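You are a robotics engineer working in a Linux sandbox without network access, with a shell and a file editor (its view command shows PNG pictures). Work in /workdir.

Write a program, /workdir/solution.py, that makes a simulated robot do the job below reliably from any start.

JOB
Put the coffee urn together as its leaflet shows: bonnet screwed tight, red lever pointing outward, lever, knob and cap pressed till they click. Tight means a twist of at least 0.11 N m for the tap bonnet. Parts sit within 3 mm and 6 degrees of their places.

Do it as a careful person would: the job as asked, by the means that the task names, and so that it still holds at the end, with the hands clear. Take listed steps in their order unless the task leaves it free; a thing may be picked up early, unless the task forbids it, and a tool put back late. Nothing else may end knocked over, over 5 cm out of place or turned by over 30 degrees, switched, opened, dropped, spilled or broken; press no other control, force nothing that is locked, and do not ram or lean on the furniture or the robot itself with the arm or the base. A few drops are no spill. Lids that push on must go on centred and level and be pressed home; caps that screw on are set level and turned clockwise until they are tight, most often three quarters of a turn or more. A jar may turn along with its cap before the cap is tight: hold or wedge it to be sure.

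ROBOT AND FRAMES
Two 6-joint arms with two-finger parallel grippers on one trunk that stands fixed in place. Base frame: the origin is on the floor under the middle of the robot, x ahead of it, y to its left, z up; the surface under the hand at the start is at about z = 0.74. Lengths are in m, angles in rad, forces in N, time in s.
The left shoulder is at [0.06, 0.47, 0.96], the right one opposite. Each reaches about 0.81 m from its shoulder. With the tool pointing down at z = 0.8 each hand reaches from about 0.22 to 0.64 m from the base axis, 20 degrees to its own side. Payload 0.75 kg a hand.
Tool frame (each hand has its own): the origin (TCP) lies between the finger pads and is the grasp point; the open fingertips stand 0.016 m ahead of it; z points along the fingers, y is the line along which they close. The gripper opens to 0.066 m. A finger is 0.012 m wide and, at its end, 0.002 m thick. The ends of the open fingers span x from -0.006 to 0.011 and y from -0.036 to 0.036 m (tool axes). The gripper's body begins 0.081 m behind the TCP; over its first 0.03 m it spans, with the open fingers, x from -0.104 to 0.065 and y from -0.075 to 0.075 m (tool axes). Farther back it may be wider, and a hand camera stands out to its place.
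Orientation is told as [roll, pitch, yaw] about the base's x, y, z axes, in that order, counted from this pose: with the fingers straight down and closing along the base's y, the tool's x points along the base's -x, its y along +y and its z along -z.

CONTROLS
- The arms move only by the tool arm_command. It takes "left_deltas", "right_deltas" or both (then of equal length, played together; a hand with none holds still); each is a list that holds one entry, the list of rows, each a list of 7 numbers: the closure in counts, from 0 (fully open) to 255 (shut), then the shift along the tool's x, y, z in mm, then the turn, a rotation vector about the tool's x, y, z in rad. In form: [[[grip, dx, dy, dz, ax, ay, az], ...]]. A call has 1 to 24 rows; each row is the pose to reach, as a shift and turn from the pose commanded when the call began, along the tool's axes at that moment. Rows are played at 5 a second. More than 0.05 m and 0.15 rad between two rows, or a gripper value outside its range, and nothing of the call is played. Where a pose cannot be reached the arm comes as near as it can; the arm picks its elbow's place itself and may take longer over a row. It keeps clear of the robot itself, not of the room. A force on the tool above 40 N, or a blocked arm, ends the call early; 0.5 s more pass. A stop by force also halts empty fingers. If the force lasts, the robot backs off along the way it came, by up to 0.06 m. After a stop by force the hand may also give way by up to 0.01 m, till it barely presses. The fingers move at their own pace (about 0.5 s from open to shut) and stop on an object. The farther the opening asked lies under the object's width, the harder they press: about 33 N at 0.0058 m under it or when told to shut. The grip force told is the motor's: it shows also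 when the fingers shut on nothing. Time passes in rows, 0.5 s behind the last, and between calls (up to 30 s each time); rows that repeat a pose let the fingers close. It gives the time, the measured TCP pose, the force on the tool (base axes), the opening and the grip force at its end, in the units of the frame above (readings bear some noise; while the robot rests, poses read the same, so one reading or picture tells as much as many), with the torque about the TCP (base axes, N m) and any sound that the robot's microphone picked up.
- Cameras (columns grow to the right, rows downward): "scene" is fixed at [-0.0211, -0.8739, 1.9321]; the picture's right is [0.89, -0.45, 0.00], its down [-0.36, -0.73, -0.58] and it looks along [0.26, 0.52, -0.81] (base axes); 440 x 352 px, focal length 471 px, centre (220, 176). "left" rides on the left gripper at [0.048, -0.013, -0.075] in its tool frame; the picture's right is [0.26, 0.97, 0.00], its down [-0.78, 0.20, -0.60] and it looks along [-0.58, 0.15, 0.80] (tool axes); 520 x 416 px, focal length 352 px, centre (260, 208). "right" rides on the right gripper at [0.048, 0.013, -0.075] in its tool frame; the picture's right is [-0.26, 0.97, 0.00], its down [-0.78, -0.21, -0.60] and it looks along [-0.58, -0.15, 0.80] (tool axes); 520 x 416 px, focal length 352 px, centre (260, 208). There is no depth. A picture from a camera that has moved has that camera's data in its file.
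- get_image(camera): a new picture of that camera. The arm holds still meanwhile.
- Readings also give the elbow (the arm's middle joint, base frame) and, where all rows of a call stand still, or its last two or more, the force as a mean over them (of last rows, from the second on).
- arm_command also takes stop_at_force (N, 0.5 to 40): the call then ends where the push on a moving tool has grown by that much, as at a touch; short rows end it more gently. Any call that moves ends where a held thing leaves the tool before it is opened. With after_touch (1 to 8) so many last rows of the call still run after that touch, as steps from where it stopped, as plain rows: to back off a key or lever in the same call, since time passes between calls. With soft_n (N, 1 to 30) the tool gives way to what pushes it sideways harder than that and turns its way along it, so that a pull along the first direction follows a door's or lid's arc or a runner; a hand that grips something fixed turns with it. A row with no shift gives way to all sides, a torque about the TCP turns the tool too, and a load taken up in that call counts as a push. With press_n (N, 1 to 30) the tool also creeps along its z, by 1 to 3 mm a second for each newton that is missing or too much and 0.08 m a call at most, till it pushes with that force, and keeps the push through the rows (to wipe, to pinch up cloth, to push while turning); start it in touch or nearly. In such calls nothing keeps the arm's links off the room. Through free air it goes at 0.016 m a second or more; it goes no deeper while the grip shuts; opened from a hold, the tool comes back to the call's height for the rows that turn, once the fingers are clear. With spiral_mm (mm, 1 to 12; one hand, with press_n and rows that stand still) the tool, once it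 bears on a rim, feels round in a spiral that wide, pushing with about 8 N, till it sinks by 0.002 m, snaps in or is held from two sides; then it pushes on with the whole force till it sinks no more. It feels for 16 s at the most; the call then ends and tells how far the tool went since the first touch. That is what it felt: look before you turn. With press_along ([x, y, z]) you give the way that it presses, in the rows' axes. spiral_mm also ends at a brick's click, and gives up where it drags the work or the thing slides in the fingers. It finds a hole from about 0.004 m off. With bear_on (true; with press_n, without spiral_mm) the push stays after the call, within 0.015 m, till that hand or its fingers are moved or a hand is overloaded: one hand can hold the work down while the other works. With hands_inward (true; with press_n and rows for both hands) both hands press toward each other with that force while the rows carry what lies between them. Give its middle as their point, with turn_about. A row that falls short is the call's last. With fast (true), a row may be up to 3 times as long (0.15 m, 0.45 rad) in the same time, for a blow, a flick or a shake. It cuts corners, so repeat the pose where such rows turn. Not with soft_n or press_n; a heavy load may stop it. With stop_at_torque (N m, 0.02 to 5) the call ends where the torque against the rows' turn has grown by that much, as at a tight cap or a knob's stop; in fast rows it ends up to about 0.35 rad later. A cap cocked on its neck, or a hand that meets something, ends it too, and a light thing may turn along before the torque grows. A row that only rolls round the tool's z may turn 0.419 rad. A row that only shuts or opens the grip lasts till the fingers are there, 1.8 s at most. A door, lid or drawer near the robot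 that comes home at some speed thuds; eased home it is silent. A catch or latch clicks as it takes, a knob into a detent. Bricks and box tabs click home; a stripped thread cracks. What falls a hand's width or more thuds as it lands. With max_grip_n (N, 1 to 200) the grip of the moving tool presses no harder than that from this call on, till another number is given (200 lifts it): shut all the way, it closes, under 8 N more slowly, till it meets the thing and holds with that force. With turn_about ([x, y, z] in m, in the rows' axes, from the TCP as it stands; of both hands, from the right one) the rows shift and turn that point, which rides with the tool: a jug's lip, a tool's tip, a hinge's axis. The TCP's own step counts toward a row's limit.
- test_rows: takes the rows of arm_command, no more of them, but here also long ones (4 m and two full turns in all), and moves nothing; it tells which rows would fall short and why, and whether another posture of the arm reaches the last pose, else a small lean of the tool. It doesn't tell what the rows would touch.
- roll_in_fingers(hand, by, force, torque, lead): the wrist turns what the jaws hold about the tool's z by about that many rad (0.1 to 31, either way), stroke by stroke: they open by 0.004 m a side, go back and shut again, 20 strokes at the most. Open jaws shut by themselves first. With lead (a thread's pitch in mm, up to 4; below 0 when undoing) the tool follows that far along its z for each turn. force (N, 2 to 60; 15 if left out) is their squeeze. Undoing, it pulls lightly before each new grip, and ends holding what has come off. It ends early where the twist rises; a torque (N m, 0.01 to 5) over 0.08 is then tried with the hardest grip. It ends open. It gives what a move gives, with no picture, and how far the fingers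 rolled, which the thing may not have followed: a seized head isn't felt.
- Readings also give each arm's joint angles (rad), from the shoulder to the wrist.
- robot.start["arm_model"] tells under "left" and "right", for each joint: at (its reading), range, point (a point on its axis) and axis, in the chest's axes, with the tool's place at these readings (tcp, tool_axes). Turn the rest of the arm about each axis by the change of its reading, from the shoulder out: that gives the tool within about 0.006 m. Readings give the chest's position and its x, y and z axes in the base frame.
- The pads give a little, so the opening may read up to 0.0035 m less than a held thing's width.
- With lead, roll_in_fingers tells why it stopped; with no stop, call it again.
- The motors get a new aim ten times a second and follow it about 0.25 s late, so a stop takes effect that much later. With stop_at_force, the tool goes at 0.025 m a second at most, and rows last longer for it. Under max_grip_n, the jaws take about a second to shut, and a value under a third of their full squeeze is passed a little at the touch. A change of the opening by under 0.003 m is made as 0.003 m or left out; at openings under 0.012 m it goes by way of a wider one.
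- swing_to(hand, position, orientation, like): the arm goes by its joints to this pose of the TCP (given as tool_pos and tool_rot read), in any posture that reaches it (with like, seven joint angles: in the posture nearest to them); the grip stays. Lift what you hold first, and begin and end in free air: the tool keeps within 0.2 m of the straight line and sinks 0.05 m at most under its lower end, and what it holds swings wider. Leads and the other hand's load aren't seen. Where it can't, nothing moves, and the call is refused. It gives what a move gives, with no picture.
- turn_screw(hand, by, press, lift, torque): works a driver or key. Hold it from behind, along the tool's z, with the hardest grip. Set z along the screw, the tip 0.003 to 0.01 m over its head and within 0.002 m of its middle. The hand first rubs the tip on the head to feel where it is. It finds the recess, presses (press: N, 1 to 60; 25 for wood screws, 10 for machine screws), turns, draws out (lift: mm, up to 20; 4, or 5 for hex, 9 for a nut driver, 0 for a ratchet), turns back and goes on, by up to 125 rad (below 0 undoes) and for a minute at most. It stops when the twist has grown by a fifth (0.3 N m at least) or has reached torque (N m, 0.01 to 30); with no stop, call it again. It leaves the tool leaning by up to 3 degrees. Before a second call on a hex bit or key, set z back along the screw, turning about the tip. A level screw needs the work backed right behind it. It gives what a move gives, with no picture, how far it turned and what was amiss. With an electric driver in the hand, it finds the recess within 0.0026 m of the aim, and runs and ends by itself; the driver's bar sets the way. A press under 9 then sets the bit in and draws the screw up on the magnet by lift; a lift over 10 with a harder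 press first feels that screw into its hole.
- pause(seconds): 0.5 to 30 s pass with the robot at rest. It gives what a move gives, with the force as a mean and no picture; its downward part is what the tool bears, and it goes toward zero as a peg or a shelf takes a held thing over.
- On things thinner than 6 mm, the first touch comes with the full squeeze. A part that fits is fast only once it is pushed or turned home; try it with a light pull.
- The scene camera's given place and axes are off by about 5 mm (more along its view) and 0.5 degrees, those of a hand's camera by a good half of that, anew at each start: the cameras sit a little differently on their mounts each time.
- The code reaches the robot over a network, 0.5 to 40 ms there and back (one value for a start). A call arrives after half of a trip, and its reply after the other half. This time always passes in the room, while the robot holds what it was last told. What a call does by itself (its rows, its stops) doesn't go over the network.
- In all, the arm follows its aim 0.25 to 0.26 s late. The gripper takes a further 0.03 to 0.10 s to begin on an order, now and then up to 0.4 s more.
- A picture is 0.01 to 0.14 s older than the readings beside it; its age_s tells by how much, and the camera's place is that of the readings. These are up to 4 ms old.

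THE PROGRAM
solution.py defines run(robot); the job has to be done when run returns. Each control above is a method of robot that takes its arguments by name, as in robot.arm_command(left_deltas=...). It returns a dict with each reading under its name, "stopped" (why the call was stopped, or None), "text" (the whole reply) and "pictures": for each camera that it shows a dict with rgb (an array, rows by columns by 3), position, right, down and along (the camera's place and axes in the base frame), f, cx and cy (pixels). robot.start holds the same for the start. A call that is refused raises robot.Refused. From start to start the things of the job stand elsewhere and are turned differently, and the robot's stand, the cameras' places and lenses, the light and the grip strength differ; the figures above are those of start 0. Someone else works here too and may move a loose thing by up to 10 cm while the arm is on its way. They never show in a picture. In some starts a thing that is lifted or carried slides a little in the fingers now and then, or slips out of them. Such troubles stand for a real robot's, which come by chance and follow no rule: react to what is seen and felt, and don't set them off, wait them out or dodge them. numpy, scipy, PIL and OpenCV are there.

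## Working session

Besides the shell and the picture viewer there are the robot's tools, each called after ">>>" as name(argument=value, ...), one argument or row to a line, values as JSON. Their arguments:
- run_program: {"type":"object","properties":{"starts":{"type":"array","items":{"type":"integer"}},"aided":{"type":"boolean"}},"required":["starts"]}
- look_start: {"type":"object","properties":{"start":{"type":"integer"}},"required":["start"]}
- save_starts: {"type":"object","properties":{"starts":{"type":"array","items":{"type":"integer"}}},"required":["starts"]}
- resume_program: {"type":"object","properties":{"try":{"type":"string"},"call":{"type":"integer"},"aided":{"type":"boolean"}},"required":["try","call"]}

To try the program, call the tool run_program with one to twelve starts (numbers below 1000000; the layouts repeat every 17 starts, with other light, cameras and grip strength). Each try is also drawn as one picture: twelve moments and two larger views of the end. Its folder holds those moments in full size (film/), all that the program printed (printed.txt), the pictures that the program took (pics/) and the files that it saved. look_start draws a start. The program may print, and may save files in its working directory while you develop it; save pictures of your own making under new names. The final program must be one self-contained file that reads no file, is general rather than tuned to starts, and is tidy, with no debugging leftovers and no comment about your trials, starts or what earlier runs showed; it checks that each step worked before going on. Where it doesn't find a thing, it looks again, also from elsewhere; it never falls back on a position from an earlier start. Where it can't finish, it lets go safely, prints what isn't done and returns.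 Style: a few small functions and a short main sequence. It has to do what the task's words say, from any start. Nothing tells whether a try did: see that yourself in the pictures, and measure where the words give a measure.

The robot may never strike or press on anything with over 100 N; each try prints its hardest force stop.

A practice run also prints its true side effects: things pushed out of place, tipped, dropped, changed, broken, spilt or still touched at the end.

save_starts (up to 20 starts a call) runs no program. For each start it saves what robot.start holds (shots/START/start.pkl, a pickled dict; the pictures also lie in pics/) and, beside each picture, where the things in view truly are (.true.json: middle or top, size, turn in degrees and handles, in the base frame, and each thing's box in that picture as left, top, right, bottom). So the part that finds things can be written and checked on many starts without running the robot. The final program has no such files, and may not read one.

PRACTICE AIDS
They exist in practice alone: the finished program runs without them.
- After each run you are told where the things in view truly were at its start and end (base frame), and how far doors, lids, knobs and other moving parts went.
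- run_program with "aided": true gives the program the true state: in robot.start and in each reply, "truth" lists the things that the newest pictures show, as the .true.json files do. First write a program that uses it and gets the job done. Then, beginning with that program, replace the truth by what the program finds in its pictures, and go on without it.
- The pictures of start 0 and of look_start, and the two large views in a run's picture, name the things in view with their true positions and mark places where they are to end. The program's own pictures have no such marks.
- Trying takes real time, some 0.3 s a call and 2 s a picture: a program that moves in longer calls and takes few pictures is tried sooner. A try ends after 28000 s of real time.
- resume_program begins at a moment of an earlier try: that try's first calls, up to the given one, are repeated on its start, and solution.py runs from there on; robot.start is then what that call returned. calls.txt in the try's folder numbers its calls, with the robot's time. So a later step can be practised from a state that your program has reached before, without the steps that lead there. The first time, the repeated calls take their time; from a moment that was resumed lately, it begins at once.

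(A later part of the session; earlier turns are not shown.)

```bash
cd /workdir; cat src/a_kin.py src/b_view.py
```

```text
"""Assembles the coffee urn with two arms, guided by the hand cameras."""
import contextlib
import itertools
from dataclasses import dataclass

import cv2
import numpy as np
from scipy.optimize import least_squares
from scipy.spatial.transform import Rotation

MM = 0.001
TABLE = 0.74
UP = np.array([0.0, 0.0, 1.0])
FINGERS_DOWN = np.diag([-1.0, 1.0, -1.0])
JOINT_LOW = np.array([-3.0, -1.75, 0.36, -2.9, -1.75, -2.95])
JOINT_HIGH = np.array([3.0, 1.18, 3.0, 2.9, 2.13, 2.95])
JOINT_STIFFNESS = np.array([50, 265, 227, 12, 37, 10])


class Trouble(Exception):
    """A step did not work out."""


# ---------------------------------------------------------------- geometry

def rot(vector):
    return cv2.Rodrigues(np.asarray(vector, float))[0]


def rotvec(R):
    return Rotation.from_matrix(R).as_rotvec()


def rot_y(a):
    return rot([0, a, 0])


def rot_z(a):
    return rot([0, 0, a])


def wrap(a):
    return (a + np.pi) % (2 * np.pi) - np.pi


def norm(v):
    return np.linalg.norm(v, axis=-1)


def unit(v):
    return v / (norm(v)[..., None] + 1e-12)


def bearing(v):
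    return np.arctan2(v[1], v[0])


class Pose:
    """A rigid frame. `a @ b` chains frames and `a + v` shifts one."""

    def __init__(self, p=(0, 0, 0), R=np.eye(3)):
        self.p, self.R = np.array(p, float), R

    def __matmul__(self, other):
        return Pose(self.out(other.p), self.R @ other.R)

    def __add__(self, shift):
        return Pose(self.p + shift, self.R)

    def inv(self):
        return Pose(-self.p @ self.R, self.R.T)

    def out(self, points):
        return points @ self.R.T + self.p

    def into(self, points):
        return (points - self.p) @ self.R

    def nudged(self, twist):
        return Pose(self.p + twist[:3], rot(twist[3:]) @ self.R)

    def twist_to(self, other):
        return np.r_[other.p - self.p, rotvec(other.R @ self.R.T)]

    def turned(self, angle, centre):
        return Pose(centre, rot_z(angle)) @ (self + -centre)

    @property
    def axis(self):
        return self.R[:, 2]

    @property
    def yaw(self):
        return bearing(self.R[:, 0])

    @property
    def lean(self):
        return np.arccos(np.clip(self.R[2, 2], -1, 1))


def hand_pose(p, heading, tilt):
    """Fingers down at p, their tips leaning by tilt toward the heading."""
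    return Pose(p, rot_z(heading) @ rot_y(-tilt) @ FINGERS_DOWN)


# -------------------------------------------------------------- kinematics

def shoulder(side):
    return np.array([0.06, 0.47 * side, 0.96])


def links(side, q):
    """The tool's pose, and each joint's axis and place. side: 1 left, -1 right."""
    waist = rot_z(-side * q[0])
    upper = waist @ rot_y(q[1])
    fore = upper @ rot_y(q[2])
    rolled = fore @ rot_z(-side * q[3])
    tool = rolled @ rot_y(q[4]) @ rot_z(-side * q[5])
    top = shoulder(side)
    elbow = top + upper @ [0.05955, 0, 0.3]
    wrist = elbow + 0.3 * fore[:, 2]
    axes = [-side * UP, waist[:, 1], waist[:, 1], -side * fore[:, 2], rolled[:, 1], -side * tool[:, 2]]
    places = [top, top, elbow, wrist, wrist, wrist]
    return Pose(wrist + 0.1997 * tool[:, 2], tool), np.array(axes), np.array(places)


def forward(side, q):
    return links(side, q)[0]


def jacobian(side, q):
    tool, axes, places = links(side, q)
    return np.c_[np.cross(axes, tool.p - places), axes].T


def inverse(side, pose, like=np.zeros(6)):
    """Joint angles for a pose, with the elbow up and the forearm rolled much like `like`. Out of reach, the arm is stretched."""
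    wrist = pose.p - 0.1997 * pose.axis - shoulder(side)
    upper, fore, crook = np.hypot(0.05955, 0.3), 0.3, np.arctan2(0.05955, 0.3)
    bend = np.arccos(np.clip((wrist @ wrist - upper**2 - fore**2) / (2 * upper * fore), -1, 1))
    lift = np.arctan2(norm(wrist[:2]), wrist[2]) - np.arctan2(fore * np.sin(bend), upper + fore * np.cos(bend))
    M = (rot_z(bearing(wrist)) @ rot_y(lift + bend)).T @ pose.R
    roll, pitch, spin = -side * bearing(M[:, 2]), np.arccos(np.clip(M[2, 2], -1, 1)), -side * np.arctan2(M[2, 1], -M[2, 0])
    if abs(wrap(roll - like[3])) > np.pi / 2:
        roll, pitch, spin = wrap(roll + np.pi), -pitch, wrap(spin + np.pi)
    return np.array([-side * bearing(wrist), lift - crook, bend + crook, roll, pitch, spin])


def joint_room(q):
    """How far (rad) the joints stay from the ends of their range and from a straight wrist."""
    return min((q - JOINT_LOW).min(), (JOINT_HIGH - q).min(), abs(q[4]) - 0.25)


def sag_and_friction(side, q):
    """How far each joint rests off its aim under gravity, and the half width of its friction band."""
    tool, axes, places = links(side, q)
    masses = [(0.8, places[1:3].mean(0), 2), (0.9, places[2:4].mean(0), 3), (0.9, tool.out(np.array([-0.012, 0, -0.115])), 6)]
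    load = sum((np.cross(centre - places, -9.81 * mass * UP) * axes).sum(1) * (np.arange(6) < joints) for mass, centre, joints in masses)
    sag = load * [0, 2.4, 1.9, 5, 5, 5]
    friction = [1.3, 3.5, 6.5, 4.3, 3.5, 3.5] + np.abs(load) * [0, 1.4, 0, 0, 0, 0]
    return sag / 1000, friction / 1000


# ---------------------------------------------------------------- pictures

def nominal_mount(side):
    along, right = np.array([-0.5767, 0.1528 * side, 0.8025]), np.array([0.2561 * side, 0.9666, 0])
    return Pose([0.0481, -0.0129 * side, -0.075], Rotation.from_matrix(np.c_[right, np.cross(along, right), along]).as_matrix())


def finger_outline(sign, width):
    """A finger's silhouette in the tool frame: root, three corners of the tip, root."""
    corners = np.array([(24.6, 24.3, -55), (7.5, 1.8, 16), (7.5, 0, 16), (-2.1, 0, 16), (-22.1, 4.2, -55)])
    return (corners * MM + [0, width / 2, 0]) * [1, sign, 1]


def sample(image, pixels):
    """Interpolated values of an image, with its channels along the last axis."""
    flat = pixels.reshape(-1, 2).astype(np.float32)
    padded = np.pad(flat, ((0, 1024 - len(flat) % 1024), (0, 0))).reshape(-1, 1024, 2)
    values = cv2.remap(image, padded, None, cv2.INTER_LINEAR)
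    return values.reshape(padded.size // 2, -1)[:len(flat)].reshape(pixels.shape[:-1] + (values.size * 2 // padded.size,))


class View:
    """A hand camera's picture with the readings that go with it."""

    def __init__(self, arm, picture):
        self.arm, self.q, self.width = arm, arm.q, arm.width
        self.rgb, self.f = picture["rgb"], picture["f"]
        self.centre = np.array([picture["cx"], picture["cy"]]) - 0.5
        smooth = cv2.GaussianBlur(np.sqrt(self.rgb.astype(np.float32) + 4), (0, 0), 0.8) * 8
        self.slopes = cv2.Sobel(smooth, -1, 1, 0, ksize=1), cv2.Sobel(smooth, -1, 0, 1, ksize=1)
        self.place()
        self.mask_fingers()

    def place(self):
        self.tool = self.arm.pose_at(self.q)
        self.camera = self.tool @ self.arm.mount

    def mask_fingers(self):
        hidden = np.zeros(self.rgb.shape[:2], np.uint8)
        for sign in (-1, 1):
            outline = finger_outline(sign, self.width)
            rear = np.array([(38, 0, -50), (38, 60, -50), (-30, 2, -72), (-30, 60, -72)]) * MM
            solid = np.r_[outline, (rear + [0, self.width / 2, 0]) * [1, sign, 1]]
            pixels = self.pixels(self.tool.out(solid)).round().astype(np.int32)
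            for corners in (pixels[:5], pixels[[0, 4, 5, 6, 7, 8]]):
                cv2.fillConvexPoly(hidden, cv2.convexHull(corners), 1)
        self.clear = 1 - cv2.dilate(hidden, np.ones((7, 7)))
        self.clear[:3] = self.clear[-3:] = self.clear[:, :3] = self.clear[:, -3:] = 0

    def tints(self):
        """Brightness, blueness and redness of each pixel, all relative to the table's."""
        logs = np.log(cv2.GaussianBlur(self.rgb.astype(np.float32) + 6, (0, 0), 0.7) / self.arm.table_colour)
        return (logs @ [[0, 0, 1], [1, -1, -1], [0, 1, 0]]).astype(np.float32)

    def pixels(self, points):
        local = self.camera.into(points)
        return self.centre + self.f * local[..., :2] / np.maximum(local[..., 2:], 1e-3)

    def on_level(self, pixels, z):
        """Where the rays through these pixels meet the height z."""
        rays = np.c_[(pixels - self.centre) / self.f, np.ones(len(pixels))] @ self.camera.R.T
        return self.camera.p + rays * (z - self.camera.p[2]) / np.minimum(rays[:, 2:], -1e-3)

    def shows(self, pixels):
        return sample(self.clear, pixels)[..., 0] > 0

    def normals(self, points, tangents):
        pixels = self.pixels(points)
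        along = unit(self.pixels(points + 1e-4 * tangents) - pixels)
        return pixels, along[..., ::-1] * [-1, 1]

    def edge_strength(self, pixels, normals):
        """How much more the picture changes across an edge than along it."""
        gx, gy = (sample(slope, pixels) for slope in self.slopes)
        nx, ny = normals[..., :1].astype(np.float32), normals[..., 1:].astype(np.float32)
        return np.maximum(norm(gx * nx + gy * ny) - norm(gx * ny - gy * nx), 0) / np.sqrt(3)

    def nearest_edges(self, pixels, normals, reach):
        """Distance along each normal to the likeliest edge, and a weight for it."""
        steps = np.arange(-reach - 0.5, reach + 0.51, 0.5)
        strength = self.edge_strength(pixels[:, None] + normals[:, None] * steps[:, None], normals[:, None])
        before, here, after = strength[:, :-2], strength[:, 1:-1], strength[:, 2:]
        score = ((here >= before) & (here > after)) * here / (here + 4) * np.exp(-1.4 * (steps[1:-1] / reach) ** 2)
        best = np.arange(len(pixels)), score.argmax(1)
        a, b, c = before[best], here[best], after[best]
        distance = steps[1:-1][best[1]] + 0.25 * np.clip((a - c) / np.minimum(a - 2 * b + c, -1e-6), -1, 1)
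        return distance, (score[best] > 0) * (b / (b + 4)) ** 2 / (1 + (distance / (0.3 * reach)) ** 2)


# ------------------------------------------------------------- calibration

def calibrate_mount(arm, views):
    """Places the camera on the hand so that the open fingers appear where they do."""
    brightest = cv2.GaussianBlur(np.max([view.rgb for view in views], 0)[..., 1], (0, 0), 0.7)
    dark = (brightest < 0.65 * np.median(brightest[:80])).astype(np.uint8)
    outside, inside = (cv2.distanceTransform(part, cv2.DIST_L2, 5) for part in (1 - dark, dark))
    distance = cv2.GaussianBlur(outside - inside + (dark - 0.5).astype(np.float32), (0, 0), 1)
    points = []
    for sign in (-1, 1):
        root, outer, inner, far, far_root = finger_outline(sign, arm.width)
        points += [np.linspace(outer, 0.55 * outer + 0.45 * root, 14), np.linspace(inner, far, 8)[1:-1],
                   np.linspace(far, 0.5 * (far + far_root), 14)]
    points, view = np.vstack(points), views[0]

    def misfit(shift):
        arm.mount = nominal_mount(arm.side) + shift * MM
        view.place()
        return np.r_[sample(distance, view.pixels(view.tool.out(points)))[:, 0], shift / 3]

    starts = [np.array(shift, float) for shift in itertools.product((-4, 4), repeat=3)]
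    fits = [least_squares(misfit, start, loss="cauchy", diff_step=0.03) for start in starts]
    misfit(min(fits, key=lambda result: result.cost).x)


def calibrate_colour(arm, views):
    """Learns how the bare table looks to this camera."""
    grid = np.mgrid[10:510:8, 10:400:8].reshape(2, -1).T.astype(float)
    colours = []
    for view in views:
        x, y, _ = view.on_level(grid, TABLE).T
        colours.append(sample(view.rgb, grid[view.shows(grid) & (x > 0.2) & (x < 0.7) & (np.abs(y) < 0.5)]))
    colours = np.vstack(colours) + 6.0
    arm.table_colour = np.median(colours[colours[:, 2] < 0.98 * colours[:, 1]], 0)


def tray_border(view):
    """Pixels where the blue tray meets the green table."""
    _, blue, red = view.tints().transpose(2, 0, 1)
    tray = cv2.morphologyEx((blue > 0.2).astype(np.uint8), cv2.MORPH_OPEN, np.ones((3, 3)))
    table = cv2.erode((np.hypot(blue, red) < 0.07).astype(np.uint8), np.ones((5, 5)))
    near = cv2.dilate(table, np.ones((11, 11))) & cv2.dilate(cv2.erode(tray, np.ones((9, 9))), np.ones((15, 15)))
    rims = cv2.findContours(tray, cv2.RETR_EXTERNAL, cv2.CHAIN_APPROX_NONE)[0]
    pixels = np.vstack([np.zeros((0, 2), int)] + [rim[::3, 0] for rim in rims if len(rim) > 150])
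    pixels = pixels[near[pixels[:, 1], pixels[:, 0]] > 0].astype(float)
    ground = view.on_level(pixels, TABLE)
    return pixels[view.shows(pixels) & (ground[:, 1] * view.arm.side > 0) & (norm(ground - view.camera.p) < 0.6)]


def outside_tray(tray, points):
    """Signed distance of points from a tray's outline, seen from above."""
    beyond = np.abs(tray.into(points)[..., :2]) - [0.1505, 0.1205]
    return norm(np.maximum(beyond, 0)) + np.minimum(beyond.max(-1), 0) - 0.012


def calibrate_arm(arm, views):
    """Finds the joints' zero errors that make all views agree on the tray. Returns the tray's pose."""
    borders = [tray_border(view) for view in views]
    if sum(len(border) > 30 for border in borders) < 3:
        raise Trouble("a tray is not in view")
    mount = arm.mount
    spread = np.r_[0.02, 0.007, 0.007, [0.04] * 3, [0.0007] * 3, [0.005] * 3, 0.008, 0.003]

    def misfit(x):
        arm.zero, twist, shift = np.split(x[3:] * spread, [6, 12])
        arm.mount, arm.shift = mount.nudged(twist), np.r_[shift, 0]
        tray, errors = Pose([x[0], x[1], TABLE], rot_z(x[2])), []
        for view, border in zip(views, borders):
            view.place()
            errors.append(np.min([outside_tray(tray, view.on_level(border, TABLE + z)) for z in (0.002, 0.012)], 0))
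        return np.concatenate(errors) + 0.0004, tray

    def cost(x, scale):
        errors = misfit(x)[0] / scale
        tool_error = np.mean([view.tool.p - forward(arm.side, view.q).p for view in views], 0)[:2] - [-0.0015, 0]
        return np.r_[0.25 * np.sign(errors) * np.sqrt(np.log1p(errors**2)), x[3:], tool_error / 0.003]

    ground = np.vstack([view.on_level(border, TABLE) for view, border in zip(views, borders)])
    x = np.r_[np.percentile(ground[:, :2], (3, 97), axis=0).mean(0), np.zeros(15)]
    for scale in (0.02, 0.008, 0.003, 0.001):
        x = least_squares(cost, x, args=[scale], x_scale=np.r_[0.01, 0.01, 0.03, np.ones(14)], max_nfev=15).x
    errors, tray = misfit(x)
    if np.mean(np.abs(errors) < 0.002) < 0.6:
        raise Trouble("the views disagree about a tray")
    return tray
```

```bash
cd /workdir; cat src/c_model.py src/d_arm.py
```

```text
# ------------------------------------------------------------------ shapes

class Lathe:
    """A solid of revolution, given by (radius, height) corners in mm, standing at (x, y)."""

    def __init__(self, corners, at=(0, 0)):
        self.corners = np.array(corners, float).reshape(-1, 2) * MM
        self.origin = Pose(np.r_[at, 0] * MM)
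        self.radius, self.top = self.corners.max(0)

    def outline(self, eye, step):
        """Points and tangents of the creases and of the silhouette seen from the eye."""
        pieces, facing = [], bearing(eye)
        for r, z in self.corners[self.corners[:, 0] > 0]:
            a = facing + np.linspace(0, 2 * np.pi, int(np.clip(2 * np.pi * r / step, 10, 120)), endpoint=False)
            pieces.append(np.c_[r * np.cos(a), r * np.sin(a), z + 0 * a, -np.sin(a), np.cos(a), 0 * a])
        for (r0, z0), (r1, z1) in zip(self.corners, self.corners[1:]):
            if z1 - z0 > 0.002:
                cosine = (r0 + (r1 - r0) * (eye[2] - z0) / (z1 - z0)) / (norm(eye[:2]) + 1e-9)
                for a in facing + np.arccos(cosine) * np.array([-1, 1]) if abs(cosine) < 1 else ():
                    ends = [[(r + 3e-5) * np.cos(a), (r + 3e-5) * np.sin(a), z] for r, z in ((r0, z0), (r1, z1))]
                    pieces.append(segment(*np.array(ends), step))
        return np.vstack(pieces)

    def hides(self, points, eye):
        rays = unit(eye - points)
        (r0, z0), (dr, dz) = self.corners[:-1].T, np.diff(self.corners, axis=0).T
        (x, y, z), (dx, dy, dh) = points.T[:, :, None], rays.T[:, :, None] + 1e-9
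        flat = dz == 0
        t = (z0 - z) / dh
        r = np.hypot(x + t * dx, y + t * dy)
        hit = flat & (t > 4e-4) & ((r - r0) * (r - r0 - dr) <= 0)
        dz = np.where(flat, 1, dz)
        g, h = r0 + dr / dz * (z - z0), dr / dz * dh
        a, b, c = dx**2 + dy**2 - h**2 + 1e-12, x * dx + y * dy - g * h, x**2 + y**2 - g**2
        discriminant = b * b - a * c
        for sign in (-1, 1):
            t = (sign * np.sqrt(np.abs(discriminant)) - b) / a
            hit |= ~flat & (discriminant > 1e-12) & (t > 4e-4) & (np.abs((z + t * dh - z0) / dz - 0.5) <= 0.5)
        return hit.any(1)

    def distance(self, points):
        r, z = norm(points[:, :2])[:, None], points[:, 2:]
        low, high = np.minimum(self.corners[:-1], self.corners[1:]), np.maximum(self.corners[:-1], self.corners[1:])
        inner = np.where(low[:, 0] > 0, low[:, 0], -1)
        gaps = np.maximum(np.maximum(r - high[:, 0], inner - r), np.maximum(z - high[:, 1], -z))
        return gaps.min(1)


class Box:
    """A block between two corners in mm, turned by an angle about the vertical."""

    def __init__(self, low, high, angle=0):
        low, high = np.array(low) * MM, np.array(high) * MM
        self.half, self.origin = (high - low) / 2, Pose(R=rot_z(angle)) @ Pose((low + high) / 2)
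        self.radius, self.top = norm(self.half[:2]), high[2]

    def outline(self, eye, step):
        corners = np.array(list(itertools.product((-1, 1), repeat=3)))
        return np.vstack([segment(a * self.half, b * self.half, step)
                          for a, b in itertools.combinations(corners, 2) if (a != b).sum() == 1])

    def hides(self, points, eye):
        rays = unit(eye - points) + 1e-9
        enter, leave = ((sign * np.sign(rays) * (self.half - 1e-4) - points) / rays for sign in (-1, 1))
        return leave.min(1) > np.maximum(enter.max(1), 0)

    def distance(self, points):
        return (np.abs(points) - self.half).max(1)


def segment(a, b, step):
    count = int(np.clip(norm(b - a) / step, 1, 40))
    return np.c_[a + (b - a) * (np.arange(count)[:, None] + 0.5) / count, np.tile(unit(b - a), (count, 1))]


def peg(x, y, radius, top):
    return Lathe([0, 0, radius, 0, radius, top, 0, top], (x, y))


TAP, GAUGE, POT = (133, 0), (0, 124), (0, 0)
SHAPES = {
    "pot": [Lathe([0, 5, 85.7, 5, 85.7, 26, 80, 27, 80, 174.5, 77.2, 174.5, 77.2, 38, 0, 38])],
    "handles": [Box((78, -21.5, 147), (101.5, 21.5, 155.5), angle) for angle in np.radians([-40, 140])],
    "tap": [Lathe([0, 19.5, 5, 19.5, 5, 33, 13.8, 34, 13.8, 71, 10.4, 71, 8.9, 69.5, 8.9, 46, 0, 46], TAP)],
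    "gauge": [Lathe([0, 34.5, 13.8, 34.5, 13.8, 58.3, 11.8, 58.3, 10.4, 57, 10.4, 46, 0, 46], GAUGE)],
    "plunger": [Lathe([0, 0, 7, 0, 8.5, 1.5, 8.5, 27, 11.7, 27, 11.7, 29.3, 3.4, 29.3, 3.4, 65, 0, 65])],
    "spring": [Lathe([4.4, 0, 6.2, 0, 6.2, 16.3, 4.4, 16.3, 4.4, 0])],
    "bonnet": [Lathe([0, 0, 18.3, 0, 18.3, 33.6, 5.9, 33.6, 4.2, 31.8, 4.2, 20, 0, 20])],
    "lever": [Lathe([0, 0, 9, 0, 9, 19.8, 0, 19.8]), Box((6.5, -6.5, 9), (41, 6.5, 17.9))],
    "seal": [Lathe([6.3, 0, 8.6, 0, 10, 1.5, 10, 26.5, 7.6, 26.5, 6.3, 25.2, 6.3, 0])],
    "tube": [Lathe([0, 0, 6, 0, 6, 121.6, 0, 121.6])],
    "cap": [Lathe([0, 0, 10, 0, 10, 15.5, 8.5, 17, 0, 17])],
    "pump": [Lathe([0, 0, 22, 0, 24.8, 3.6, 6, 16.6, 6, 66, 11, 66, 11, 68.5, 6, 68.5, 6, 144, 4.5, 145.7, 0, 145.7])],
    "basket": [Lathe([0, 0, 55, 0, 55, 47.4, 52.3, 47.4, 52.3, 3.6, 9.8, 3.6, 9.8, 45.5, 6.5, 45.5, 6.5, 1, 0, 1])],
    "spreader": [Lathe([0, 0, 57, 0, 57, 3, 11.7, 3, 11.7, 19, 6.6, 19, 6.6, 1, 0, 1])],
    "lid": [Lathe([0, 0, 75, 0, 75, 9, 83.4, 9, 83.4, 10.5, 20, 23.4, 20, 38.4, 14.1, 38.4, 14.1, 20.5, 0, 20.5])],
    "knob": [Lathe([0, 0, 13, 0, 13, 11, 18, 12.5, 18, 25, 13, 29.4, 0, 29.4])],
    "right tray": [peg(35, -85, 9.6, 29), peg(-29.5, 80.5, 12, 18)],
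}
TRAY_RIM = [Box((-163, -133, 0), (163, 133, 4))] + [Box((x - 3, -133, 0), (x + 3, 133, 12.5)) for x in (-160, 160)] \
    + [Box((-163, y - 3, 0), (163, y + 3, 12.5)) for y in (-130, 130)]
FITTINGS = {
    "pot": [Box((78, -7, 36), (125, 7, 58), angle) for angle in (0, np.pi / 2)],
    "right tray": TRAY_RIM + [peg(-30.5, 15.5, 4, 14), peg(-92, 78.5, 4, 14), Box((-127, 69, 0), (-120, 88, 15))],
    "left tray": TRAY_RIM + [Box((-126, y - 4, 0), (-55, y + 4, 12)) for y in (-80.5, 0)],
}
GLASS = ("tube", "knob")


class Body:
    """A thing of known shape, with its pose and the uncertainty of that pose. It may carry further pieces."""

    def __init__(self, name, pose, pieces=None):
        self.name, self.pose = name, pose
        self.pieces = pieces or {piece: Pose() for piece in (("pot", "handles", "tap", "gauge") if name == "urn" else (name,))}
        self.covariance = spread(3 * MM, 2 * MM, 0.02, 0.03)

    def solids(self, *catalogues):
        for name, place in self.pieces.items():
            for catalogue in catalogues:
                for solid in catalogue.get(name, ()):
                    yield name, solid, self.pose @ place @ solid.origin

    def only(self, names):
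        return Body(self.name, self.pose, {name: place for name, place in self.pieces.items() if name in names})

    def edges(self, view, others=(), gap=2.5):
        """Visible points of the outline with their tangents, about `gap` pixels apart."""
        eye, outlines = view.camera.p, []
        screens = [entry for body in (self, *others) if norm(body.pose.p - self.pose.p) < 0.3 for entry in body.solids(SHAPES)]
        for name, solid, frame in self.solids(SHAPES):
            outline = solid.outline(frame.into(eye), gap * norm(frame.p - eye) / view.f)
            outline = np.c_[frame.out(outline[:, :3]), outline[:, 3:] @ frame.R.T]
            for other, screen, place in screens:
                if other == name or other not in GLASS:
                    outline = outline[~screen.hides(place.into(outline[:, :3]), place.into(eye))]
            outlines.append(outline)
        return np.hsplit(np.vstack(outlines), 2)


def spread(sideways, height, lean, turn):
    return np.diag(np.square([sideways, sideways, height, lean, lean, turn]))


# ----------------------------------------------------------------- fitting

CAMERA_DOUBT = spread(0.15 * MM, 0.15 * MM, 0, 0)


def outline_match(view, pixels, normals):
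    """How well outlines, given along the leading axes, show in the picture: from 0 to 1."""
    shown, strength = view.shows(pixels), view.edge_strength(pixels, normals)
    return (shown * strength / (strength + 4)).sum(-1) / (shown.sum(-1) + 6)


def image_motion(view, points, normals):
    """Pixels that points move along their normals for each metre of shift."""
    local = view.camera.into(points)
    return (np.c_[normals, -(normals * local[:, :2]).sum(1) / local[:, 2]] * view.f / local[:, 2:]) @ view.camera.R.T


def shown_edges(body, view, others):
    points, tangents = body.edges(view, others)
    pixels, normals = view.normals(points, tangents)
    shown = view.shows(pixels)
    return points[shown], pixels[shown], normals[shown]


def best_shift(body, views, others):
    """The shift, within the body's uncertainty, at which its outline shows best."""
    outlines = [(view, *shown_edges(body, view, others)) for view in views]
    outlines = [entry for entry in outlines if len(entry[1]) >= 12]
    if not outlines:
        return None
    variances, axes = np.linalg.eigh(body.covariance[:3, :3])
    pixel = min(np.median(norm(points - view.camera.p)) / view.f for view, points, _, _ in outlines)
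    step = max(1.5 * pixel, 0.3 * variances.prod() ** (1 / 6))
    grid = np.array(list(itertools.product(*(step * np.arange(-n, n + 1) for n in 3 * np.sqrt(variances) // step))))
    unlikely = (grid**2 / variances).sum(1)
    shifts, score = grid[unlikely < 10] @ axes.T, -0.005 * unlikely[unlikely < 10]
    for view, points, _, normals in outlines:
        some = slice(None, None, 1 + len(points) // 140)
        score += outline_match(view, view.pixels(points[some] + shifts[:, None]), normals[some]) / len(outlines)
    return shifts[score.argmax()]


def refit(body, views, others=()):
    """Updates the body's pose from pictures. Returns how well its outline shows in them, or 0 when it is out of view."""
    others = [other for other in others if other is not body]
    prior, certainty = body.pose, np.linalg.inv(body.covariance)
    shift = best_shift(body, views, others)
    if shift is None:
        return 0.0
    body.pose = prior + shift
    for reach in (7, 5, 4, 3, 2, 2):
        information, pull = certainty.copy(), certainty @ body.pose.twist_to(prior)
        for view in views:
            points, pixels, normals = shown_edges(body, view, others)
            distance, weight = view.nearest_edges(pixels, normals, reach)
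            weight *= 60 / (weight.sum() + 60)
            motion = image_motion(view, points, normals)
            rows = np.c_[motion, np.cross(points - body.pose.p, motion)]
            evidence = rows.T @ (rows * weight[:, None])
            doubt = np.linalg.inv(np.eye(6) + evidence @ CAMERA_DOUBT)
            information += doubt @ evidence
            pull += doubt @ rows.T @ (weight * distance)
        body.pose = body.pose.nudged(np.linalg.solve(information, pull))
    body.covariance = np.linalg.inv((information + information.T) / 2)
    outlines = [(view, *shown_edges(body, view, others)[1:]) for view in views]
    return np.average([outline_match(*entry) for entry in outlines], weights=[len(entry[1]) + 1 for entry in outlines])


# --------------------------------------------------------------------- arm

class Arm:
    """One arm with its gripper and camera. Poses are those of the real tool, in the base frame."""

    def __init__(self, robot, name):
        self.robot, self.name, self.side = robot, name, 1 if name == "left" else -1
        self.zero, self.shift, self.mount = np.zeros(6), np.zeros(3), nominal_mount(self.side)
        self.table_colour = None
        self.grip, self.trim = 0, np.zeros(6)
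        self.held = self.in_hand = None
        self.clicked = self.steadying = False
        self.take(robot.start)
        self.aim = self.q

    def take(self, reply):
        turn = Rotation.from_euler("xyz", reply[f"{self.name}_tool_rot"]).as_matrix()
        read = Pose(reply[f"{self.name}_tool_pos"], turn @ FINGERS_DOWN)
        self.q = inverse(self.side, read, np.delete(reply[f"{self.name}_joint angles"], 2))
        self.width, self.reply = reply[f"{self.name}_gripper_width"], reply
        self.clicked |= any(word in reply["text"] for word in ("snap", "click"))
        if self.held:
            self.held.pose = self.pose @ self.in_hand

    @property
    def pose(self):
        return self.pose_at(self.q)

    def pose_at(self, q):
        return forward(self.side, q + self.zero) + self.shift

    def joints(self, pose, like=np.zeros(6)):
        return inverse(self.side, pose + -self.shift, like) - self.zero

    def look(self):
        return View(self, self.robot.get_image(camera=self.name)["pictures"][self.name])

    def order(self, q, travel=0.0, wrench=np.zeros(6)):
        """The aim that brings the soft joints to q after this travel, while the tool exerts the wrench."""
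        sag, friction = sag_and_friction(self.side, q)
        bending = jacobian(self.side, q).T @ wrench / JOINT_STIFFNESS
        return q - sag + friction * np.clip(travel / 0.001, -1, 1) + bending + self.trim

    def play(self, aims, **options):
        """Sends the joint aims as rows, with more rows put in where they lie far apart."""
        poses = [forward(self.side, self.aim)]
        for aim in aims:
            poses += line(poses[-1], forward(self.side, aim), 0.04, 0.13)
        for first in range(0, len(poses) - 1, 24):
            rows = [Pose().twist_to(poses[first].inv() @ pose) / [MM, MM, MM, 1, 1, 1] for pose in poses[first + 1:first + 25]]
            self.take(self.robot.arm_command(**{f"{self.name}_deltas": [[[self.grip, *row.tolist()] for row in rows]]}, **options))
            if self.reply["stopped"]:
                self.aim = self.order(self.q)
                return
        self.aim = aims[-1]

    def glide(self, *goals, step=0.02, wrench=np.zeros(6), **options):
        """Moves the tool in straight lines and leaves the joints at ease."""
        poses, q, aims = [self.pose], self.q, []
        for goal in goals:
            poses += line(poses[-1], goal, step, 0.1)
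        for pose in poses[1:]:
            before, q = q, self.joints(pose, q)
            aims.append(self.order(q, q - before, wrench))
        self.play(aims + aims[-1:] * 2 + [self.order(q, 0.0, wrench)], **options)
        return self.q - q

    def settle(self, goal, tolerance=0.0008):
        """Moves through free air until the readings agree with the goal."""
        for _ in range(4):
            self.trim = np.clip(self.trim - 0.25 * self.glide(goal), -0.005, 0.005)
            error = self.pose.twist_to(goal)
            if norm(error[:3] * [1, 1, 0.6]) < tolerance and norm(error[3:]) < 0.012:
                break

    def swing(self, q):
        """Goes to q with all joints moving evenly."""
        self.trim *= 0.5
        aim = self.order(q, q - self.q)
        pose = forward(self.side, aim)
        angles = Rotation.from_matrix(pose.R @ FINGERS_DOWN).as_euler("xyz")
        try:
            self.take(self.robot.swing_to(hand=self.name, position=pose.p.tolist(), orientation=angles.tolist(),
                                          like=np.insert(aim, 2, 0).tolist()))
            self.aim = aim
        except self.robot.Refused:
            self.play(np.linspace(self.aim, aim, 2 + int(np.abs(aim - self.aim).max() / 0.08))[1:])
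        if np.abs(self.q - q).max() > 0.1:
            raise Trouble(f"the {self.name} arm did not get where it should")

    def open(self, width=0.066):
        self.grip = int(np.clip(255 * (1 - width / 0.066), 0, 255))
        self.play([self.order(self.q)])

    def close(self, force):
        self.grip, aim = 255, self.order(self.q)
        for _ in range(6):
            self.play([aim] * 4, max_grip_n=force)
            if self.reply[f"{self.name}_grasp_force"] > 0.6 * min(force, 20):
                break


def line(start, end, step, turn):
    """Evenly spaced poses after start, up to end."""
    twist = start.twist_to(end)
    count = 1 + int(max(norm(twist[:3]) / step, norm(twist[3:]) / turn))
    return [start.nudged(twist * k / count) for k in range(1, count + 1)]
```

```bash
cd /workdir; cat src/e_plan.py src/f_find.py
```

```text
# ---------------------------------------------------------------- planning

@dataclass
class Fit:
    """How a part is held and where it goes. Lengths in mm, heights above the table, forces in N."""
    site: tuple      # place of its axis on the urn
    guides: tuple    # the pieces whose outline shows that place
    arrive: float    # height of its underside as it comes in
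    entry: float     # ... as it begins to engage
    seat: float      # ... when it is home
    hold: float      # height of the fingertips on the part
    width: float     # its width there
    squeeze: float
    drop: float = 0  # how far it may slide home by itself
    press: float = 0

    def at(self, height):
        return Pose(np.r_[self.site, height] * MM)


FITS = {
    "plunger": Fit(TAP, ("tap",), 105, 71, 46, 44, 6.8, 25),
    "spring": Fit(TAP, ("plunger", "tap"), 140, 111, 75.5, 6.5, 12.4, 8, drop=6),
    "bonnet": Fit(TAP, ("plunger", "tap"), 137, 111, 64, 18, 36.6, 20, drop=6),
    "lever": Fit(TAP, ("plunger", "bonnet"), 140, 111, 99, 7, 18, 40, press=30),
    "seal": Fit(GAUGE, ("gauge",), 90, 58.3, 46, 19, 20, 3, drop=10),
    "tube": Fit(GAUGE, ("seal", "gauge"), 100, 72.5, 46, 78, 12, 25, press=12),
    "cap": Fit(GAUGE, ("tube", "seal"), 195, 168, 156, 6.5, 20, 35, press=30),
    "pump": Fit(POT, ("pot",), 192, 46, 38, 129, 12, 30),
    "basket": Fit(POT, ("pump",), 208, 184, 108, 30, 19.6, 40, drop=10),
    "spreader": Fit(POT, ("pump", "basket"), 208, 184, 156, 9, 23.4, 30, drop=3),
    "lid": Fit(POT, ("pot",), 205, 175, 166.5, 29, 40, 40),
    "knob": Fit(POT, ("lid",), 230, 205.5, 197, 16.5, 36, 40, press=30),
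}
CLICKING = ("lever", "cap", "knob")
HANDLE = np.array([70.5, -59.1, 155.5]) * MM
TILTS = np.radians(np.arange(-60, 61, 10))
HEADINGS = np.radians(np.arange(0, 360, 15))
FINGERTIP = np.array([0.0025, 0, 0.016])
SCREW_STROKE = 0.45


def box_surface(low, high):
    points = np.array(list(itertools.product(*(np.linspace(a, b, 2 + (b - a) // 15) for a, b in zip(low, high)))))
    return points[((points == low) | (points == high)).any(1)] * MM


HOUSING = np.vstack([box_surface((-25, -77, -100), (25, 77, -77)), box_surface((40, -30, -95), (68, 30, -72)),
                     box_surface((-108, -30, -140), (-25, 30, -88))])
FINGER = np.vstack([np.linspace(tip, root, 9) for tip, root in [
    ((-2, 0, 16), (-25, 3, -55)), ((7.5, 0, 16), (28, 3, -55)), ((-2, 2, 16), (-25, 25, -55)),
    ((7.5, 2, 16), (28, 25, -55)), ((2.5, 2, 16), (2, 25, -55))]] + [box_surface((-30, 3, -72), (36, 28, -55)) / MM]) * MM


class Obstacles:
    """The table, the robot's platform, the leaflet's side of the table and some bodies."""

    def __init__(self, bodies):
        self.solids = [(solid, frame) for body in bodies for _, solid, frame in body.solids(SHAPES, FITTINGS)]
        self.centres = np.array([frame.p for _, frame in self.solids])
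        self.reach = np.array([solid.radius + solid.top * np.sin(frame.lean) for solid, frame in self.solids]) + 0.06
        self.tops = np.array([frame.p[2] + solid.top + solid.radius * np.sin(frame.lean) for solid, frame in self.solids]) + 0.06

    def distance(self, points):
        x, y, z = points.T
        platform = np.maximum(x - 0.172, z - 0.818)
        columns = np.maximum(np.hypot(x - 0.06, np.abs(y) - 0.47) - 0.08, z - 0.99)
        leaflet = np.max([0.66 + 0.6 * (z - TABLE) - x, np.abs(y) - 0.38, z - 1.01], 0)
        gaps = np.min([z - TABLE, platform, columns, leaflet], 0)
        near = (np.hypot(x - self.centres[:, :1], y - self.centres[:, 1:2]) < self.reach[:, None]) & (z < self.tops[:, None])
        for k in np.flatnonzero(near.any(1)):
            solid, frame = self.solids[k]
            gaps[near[k]] = np.minimum(gaps[near[k]], solid.distance(frame.into(points[near[k]])))
        return gaps

    def gaps(self, arm, q, width, load=np.zeros((0, 3))):
        """Distances of points on the hand, its load and the forearm, with how far each lies behind the fingertips."""
        tool, elbow = arm.pose_at(q), links(arm.side, q)[2][2]
        finger = FINGER + [0, width / 2, 0]
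        hand = np.r_[finger, finger * [1, -1, 1], HOUSING, load]
        wrist = tool.p - 0.2 * tool.axis
        limbs = np.r_[np.linspace(tool.p - 0.12 * tool.axis, wrist, 4), np.linspace(wrist, elbow, 9)]
        gaps = self.distance(np.r_[tool.out(hand), limbs])
        gaps[len(hand):] -= 0.04
        return gaps, np.r_[0.016 - hand[:, 2], [0.1] * len(limbs)]

    def room(self, arm, q, width):
        """The hand's clearance as a multiple of what it needs."""
        gaps, behind = self.gaps(arm, q, width)
        return (gaps / np.clip(0.0012 + 0.06 * behind, 0, 0.006)).min()


def grasp_on(fit, heading, tilt):
    """The tool's pose in the frame of the part that it holds."""
    return hand_pose(UP * fit.hold * MM, heading, tilt) @ Pose(-FINGERTIP)


def stand_off(hand, share=1.0):
    return hand + share * (0.02 * UP - 0.045 * hand.axis)


def strain(arm, poses, width, obstacles):
    """A cost for working at these poses: endless where the arm cannot reach them or would touch something."""
    first, angles = arm.joints(poses[0]), []
    for pose in poses:
        angles.append(arm.joints(pose, first))
        if joint_room(angles[-1]) < 0 or angles[-1][4] * first[4] < 0 or np.abs(angles[-1] - first).max() > 1.1:
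            return np.inf
    room = np.inf
    for q in angles:
        room = min(room, obstacles.room(arm, q, width))
        if room < 1:
            return np.inf
    return 1.5 * np.exp(-min(map(joint_room, angles)) / 0.12) + 1.5 / room**2 + 0.25 * first[3]**2 + 0.04 * first[5]**2


def strain_table(arm, fit, pose, obstacles, passes):
    """The strain of each tilt and heading for a part at this pose; passes(hand) lists where else the hand has to go."""
    table = np.full((len(TILTS), len(HEADINGS)), np.inf)
    for i, j in np.ndindex(table.shape):
        hand = pose @ grasp_on(fit, HEADINGS[j], TILTS[i])
        if hand.axis[2] < -0.4:
            table[i, j] = strain(arm, [hand, *passes(hand)], opening(fit), obstacles) + 0.8 * (TILTS[i] - 0.2)**2
    return table


def opening(fit):
    return (fit.width + 16) * MM


@dataclass
class Route:
    """One arm's way of taking a part and of holding it over its goal, where it is turned by `turn`."""
    cost: float
    arm: Arm
    grasp: Pose
    turn: float
    spot: Pose = None


def best_route(fit, takes, puts, keyed=False):
    routes = []
    for arm in takes:
        total = takes[arm][:, :, None] + puts[arm][:, None, :] + np.where(np.eye(len(HEADINGS)), 0, np.inf if keyed else 0)
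        i, j, k = np.unravel_index(total.argmin(), total.shape)
        routes.append(Route(total.min(), arm, grasp_on(fit, HEADINGS[j], TILTS[i]), HEADINGS[k] - HEADINGS[j]))
    return min(routes, key=lambda route: route.cost)


def free_spots(obstacles, near):
    """A few places on the bare table that have room around them."""
    grid = np.array([(x, y, TABLE) for x in np.arange(0.26, 0.47, 0.02) for y in np.arange(-0.2, 0.25, 0.02)])
    ring = np.array([rot_z(angle)[:, 0] * radius for angle in HEADINGS for radius in (0.015, 0.03, 0.045)]) + 0.006 * UP
    free = [spot for spot in grid if obstacles.distance(spot + ring).min() > 0.002]
    spots = []
    for spot in sorted(free, key=lambda spot: norm(spot - near)):
        if all(norm(spot - other.p) > 0.07 for other in spots):
            spots.append(Pose(spot))
    return spots[:4]


def plan(arms, part, urn, bodies):
    """The best route to the urn, or to a spot on the table from which a better one leads there."""
    fit, keyed = FITS[part.name], part.name == "lever"
    if not keyed:
        part.pose.R = rot_z(bearing(part.pose.axis)) @ rot_y(part.pose.lean)
    rest = [body for body in bodies if body is not part]

    def lifting(hand):
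        return [stand_off(hand, 0.5), stand_off(hand), hand + 0.04 * UP]

    def fitting(hand):
        axis = (urn.pose @ fit.at(0)).p
        strokes = [hand.turned(angle, axis) for angle in (-SCREW_STROKE, SCREW_STROKE) if part.name == "bonnet"]
        return [stand_off(hand), hand + UP * (fit.arrive - fit.seat - fit.drop) * MM, *strokes]

    def tables(pose, obstacles, passes):
        return {arm: strain_table(arm, fit, pose, Obstacles(obstacles), passes) for arm in arms}

    takes, puts = tables(part.pose, bodies, lifting), tables(urn.pose @ fit.at(fit.seat + fit.drop), rest, fitting)
    routes = [best_route(fit, takes, puts, keyed)]
    if routes[0].cost > 3 and part.name != "tube":
        for spot in free_spots(Obstacles(rest), urn.pose.p - [0.22, 0, 0]):
            spot.R = urn.pose.R
            there = tables(spot, [*rest, Body(part.name, spot)], lifting)
            first, second = best_route(fit, takes, there), best_route(fit, there, puts, keyed)
            routes.append(Route(first.cost + second.cost + 1, first.arm, first.grasp, first.turn, spot))
    return min(routes, key=lambda route: route.cost)


def way_to(arm, goal, obstacles):
    """Joint waypoints from where the arm is to the goal that keep the hand and its load well clear."""
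    end, load = arm.joints(goal), np.zeros((0, 3))
    if arm.held:
        load = np.vstack([frame.out(solid.outline(UP + 1, 0.015)[:, :3]) for _, solid, frame in arm.held.solids(SHAPES)])
        load = arm.pose.into(load)

    def raised(q, rise):
        pose = arm.pose_at(q) + rise * UP
        while joint_room(arm.joints(pose, q)) < 0 < rise and norm(pose.p[:2] - shoulder(arm.side)[:2]) > 0.45:
            pose += 0.01 * unit(shoulder(arm.side) - pose.p) * [1, 1, 0]
        return np.clip(arm.joints(pose, q), JOINT_LOW, JOINT_HIGH)

    def gap(q):
        return obstacles.gaps(arm, q, arm.width, load)[0].min()

    ends, ways = (gap(arm.q), gap(end)), []
    for rises in sorted(itertools.product((0, 0.06, 0.13, 0.2), repeat=2), key=sum):
        way = [arm.q, *(raised(q, rise) for q, rise in zip((arm.q, end), rises) if rise), end]
        path = np.vstack([np.linspace(a, b, 2 + int(np.abs((b - a) * [2, 2, 1.5, 1, 1, 0.5]).max() / 0.06)) for a, b in zip(way, way[1:])])
        places = np.array([arm.pose_at(q).p for q in path])
        wanted = np.min([ends[0] + 0.25 * norm(places - places[0]), ends[1] + 0.25 * norm(places - places[-1])], 0)
        ways.append(((np.minimum(wanted, 0.03) - [gap(q) for q in path]).max(), way[1:]))
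        if ways[-1][0] < 0.002:
            break
    shortfall, way = min(ways, key=lambda entry: entry[0])
    if shortfall > 0.02:
        raise Trouble(f"the {arm.name} arm has no clear way")
    return way


# ----------------------------------------------------------------- finding

STEEL, BLACK = (-0.1, 0.06, 0.08), (-1.3, 0.1, 0.06)
RED, RUST, CLEAR = (-1.0, 0.06, 1.1), (-1.3, -0.24, 0.83), (-0.1, 0.1, -0.02)
# Points of each part (mm) with the tints that show there. The parts are looked for in this order.
MARKS = {
    "lid": {(0, 0, 30): (-2.2, 0.22, 0.02), (0, 50, 15): STEEL, (0, -50, 15): STEEL},
    "basket": {(0, 30, 25): STEEL, (0, -30, 25): STEEL},
    "spreader": {(0, 35, 3): STEEL, (0, -35, 3): STEEL},
    "pump": {(0, 0, 5): STEEL},
    "lever": {(0, 0, 14): RED, (32, 0, 14): RED},
    "seal": {(0, 0, 6): RUST, (0, 0, 20): RUST},
    "bonnet": {(0, 0, 14): BLACK},
    "plunger": {(0, 0, 14): STEEL, (0, 0, 52): BLACK},
    "cap": {(0, 0, 9): STEEL},
    "spring": {(0, 0, 8): (-0.7, 0.12, 0.06)},
    "knob": {(0, 0, 15): CLEAR},
    "tube": {(0, 0, 70): (-0.3, 0.14, -0.03)},
}
GRID = 0.0025


class Search:
    """Looks for parts in a set of views. What has been found hides its pixels from later searches."""

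    def __init__(self, views, trays, known=()):
        self.views, self.trays = views, trays
        self.tints = [cv2.blur(view.tints(), (4, 4)) for view in views]
        self.edges = [self.edge_maps(view) for view in views]
        self.open = [view.clear.copy() for view in views]
        self.known = list(trays)
        for body in known:
            self.explain(body)

    @staticmethod
    def edge_maps(view):
        """For eight directions, how clearly an edge runs near each pixel."""
        pixels = np.dstack(np.meshgrid(np.arange(view.rgb.shape[1]), np.arange(view.rgb.shape[0])))
        strengths = [view.edge_strength(pixels, rot_z(k * np.pi / 8)[:2, 0]) for k in range(8)]
        return np.array([cv2.dilate((s / (s + 4)).astype(np.float32), np.ones((3, 3))) for s in strengths])

    def explain(self, body):
        self.known.append(body)
        for view, mask in zip(self.views, self.open):
            for name, solid, frame in body.solids(SHAPES):
                points = frame.out(solid.outline(frame.into(view.camera.p), 0.005)[:, :3])
                if name != "tube" and view.camera.into(points)[:, 2].min() > 0.02:
                    for part in np.array_split(view.pixels(points[np.argsort(points[:, 2])]), 2 if name == "pump" else 1):
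                        cv2.fillConvexPoly(mask, cv2.convexHull(part.round().astype(np.int32)), 0)

    def ground(self, low, high):
        """A grid of places on the table and the trays."""
        x, y = np.mgrid[low[0]:high[0]:GRID, low[1]:high[1]:GRID].reshape(2, -1)
        places = np.c_[x, y, np.full(len(x), TABLE)]
        for tray in self.trays:
            places[outside_tray(tray.pose, places) < -0.005, 2] += 0.004
        return places

    def colour_match(self, marks, attitude, places):
        """For each view and place: whether the marks are in view, and how well their colours agree."""
        points = places[:, None] + attitude.out(np.array(list(marks)) * MM)
        wanted = np.array(list(marks.values()))
        leeway = [0.6, 0.08, 0.035] + np.abs(wanted[:, 2:]) * [0, 0.1, 0.2]
        shown, match = [], []
        for view, tints, mask in zip(self.views, self.tints, self.open):
            pixels = view.pixels(points)
            shown.append(sample(mask, pixels).all((1, 2)))
            match.append(np.exp(-0.3 * (((sample(tints, pixels) - wanted) / leeway)**2).sum(2)).mean(1))
        return np.array(shown), np.array(match)

    def edge_match(self, body, shifts):
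        """For each view and each small shift of the body: how much of its outline is in view, and how well it shows."""
        shown, match = np.zeros((2, len(self.views), len(shifts)))
        for k, (view, maps, mask) in enumerate(zip(self.views, self.edges, self.open)):
            points, tangents = body.edges(view, gap=5)
            pixels, normals = view.normals(points, tangents)
            if view.shows(pixels).any():
                some = slice(None, None, 1 + len(points) // 80)
                u, v = np.clip(view.pixels(points[some] + shifts[:, None]).round().astype(int), 0, np.array(mask.shape[::-1]) - 1).T
                direction = np.round(bearing(normals[some].T) / np.pi * 8).astype(int)[:, None] % 8
                shown[k], match[k] = mask[v, u].mean(0), (mask[v, u] * maps[direction, v, u]).sum(0) / (mask[v, u].sum(0) + 3)
        return shown, match

    def best(self, body, attitudes, places, marks=None):
        """The score and pose of the likeliest place and attitude for the body."""
        trials = []
        for attitude in attitudes:
            colour = np.ones(len(places))
            if marks:
                colour = pooled(*self.colour_match(marks, attitude, places))
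            for tile in tiles(places, colour > 0.35):
                trials.append((colour[tile].max(), attitude, places[tile], colour[tile]))
        scores = [(0.0, None)]
        for _, attitude, spots, colour in sorted(trials, key=lambda trial: -trial[0])[:150]:
            body.pose = attitude + spots.mean(0)
            score = pooled(*self.edge_match(body, spots - spots.mean(0))) * np.sqrt(colour)
            scores.append((score.max(), attitude + spots[score.argmax()]))
        return max(scores, key=lambda entry: entry[0])

    def part(self, name, low, high, lying=False):
        body = Body(name, Pose())
        score, body.pose = self.best(body, attitudes(name, lying), self.ground(low, high), MARKS[name])
        return score, body

    def urn(self, pieces, low, high):
        pot = Body("pot", Pose())
        score, pose = self.best(pot, [Pose()], self.ground(low, high)[::2] * [1, 1, 0] + TABLE * UP)
        urn = Body("urn", pose, pieces)
        turns = [Pose(R=rot_z(yaw)) for yaw in np.radians(np.arange(120, 240, 1.5))]
        second, urn.pose = self.best(urn.only(("tap", "gauge")), turns, pose.p[None])
        return min(score, second), urn


def pooled(shown, match):
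    """The mean over the views that show a place, with a little doubt where these are few."""
    return (shown * match).sum(0) / (shown.sum(0) + 0.4)


def tiles(places, chosen):
    """The indices of the chosen places, in groups that lie close together."""
    index = np.flatnonzero(chosen)
    keys = (places[index, :2] // 0.05) @ [1, 1000]
    return [index[keys == key] for key in np.unique(keys)]


def attitudes(name, lying):
    """The ways in which a part may rest."""
    solid = SHAPES[name][0]
    if lying:
        return [Pose(UP * solid.radius, rot_z(yaw) @ rot_y(np.pi / 2)) @ Pose(-UP * solid.top / 2) for yaw in HEADINGS]
    if name == "lever":
        return [Pose(UP * 0.009 * pitch, rot_z(yaw) @ rot_y(pitch)) for yaw in HEADINGS for pitch in (0, 0.35)]
    return [Pose(UP * (0.008 if name == "spreader" else 0))]
```

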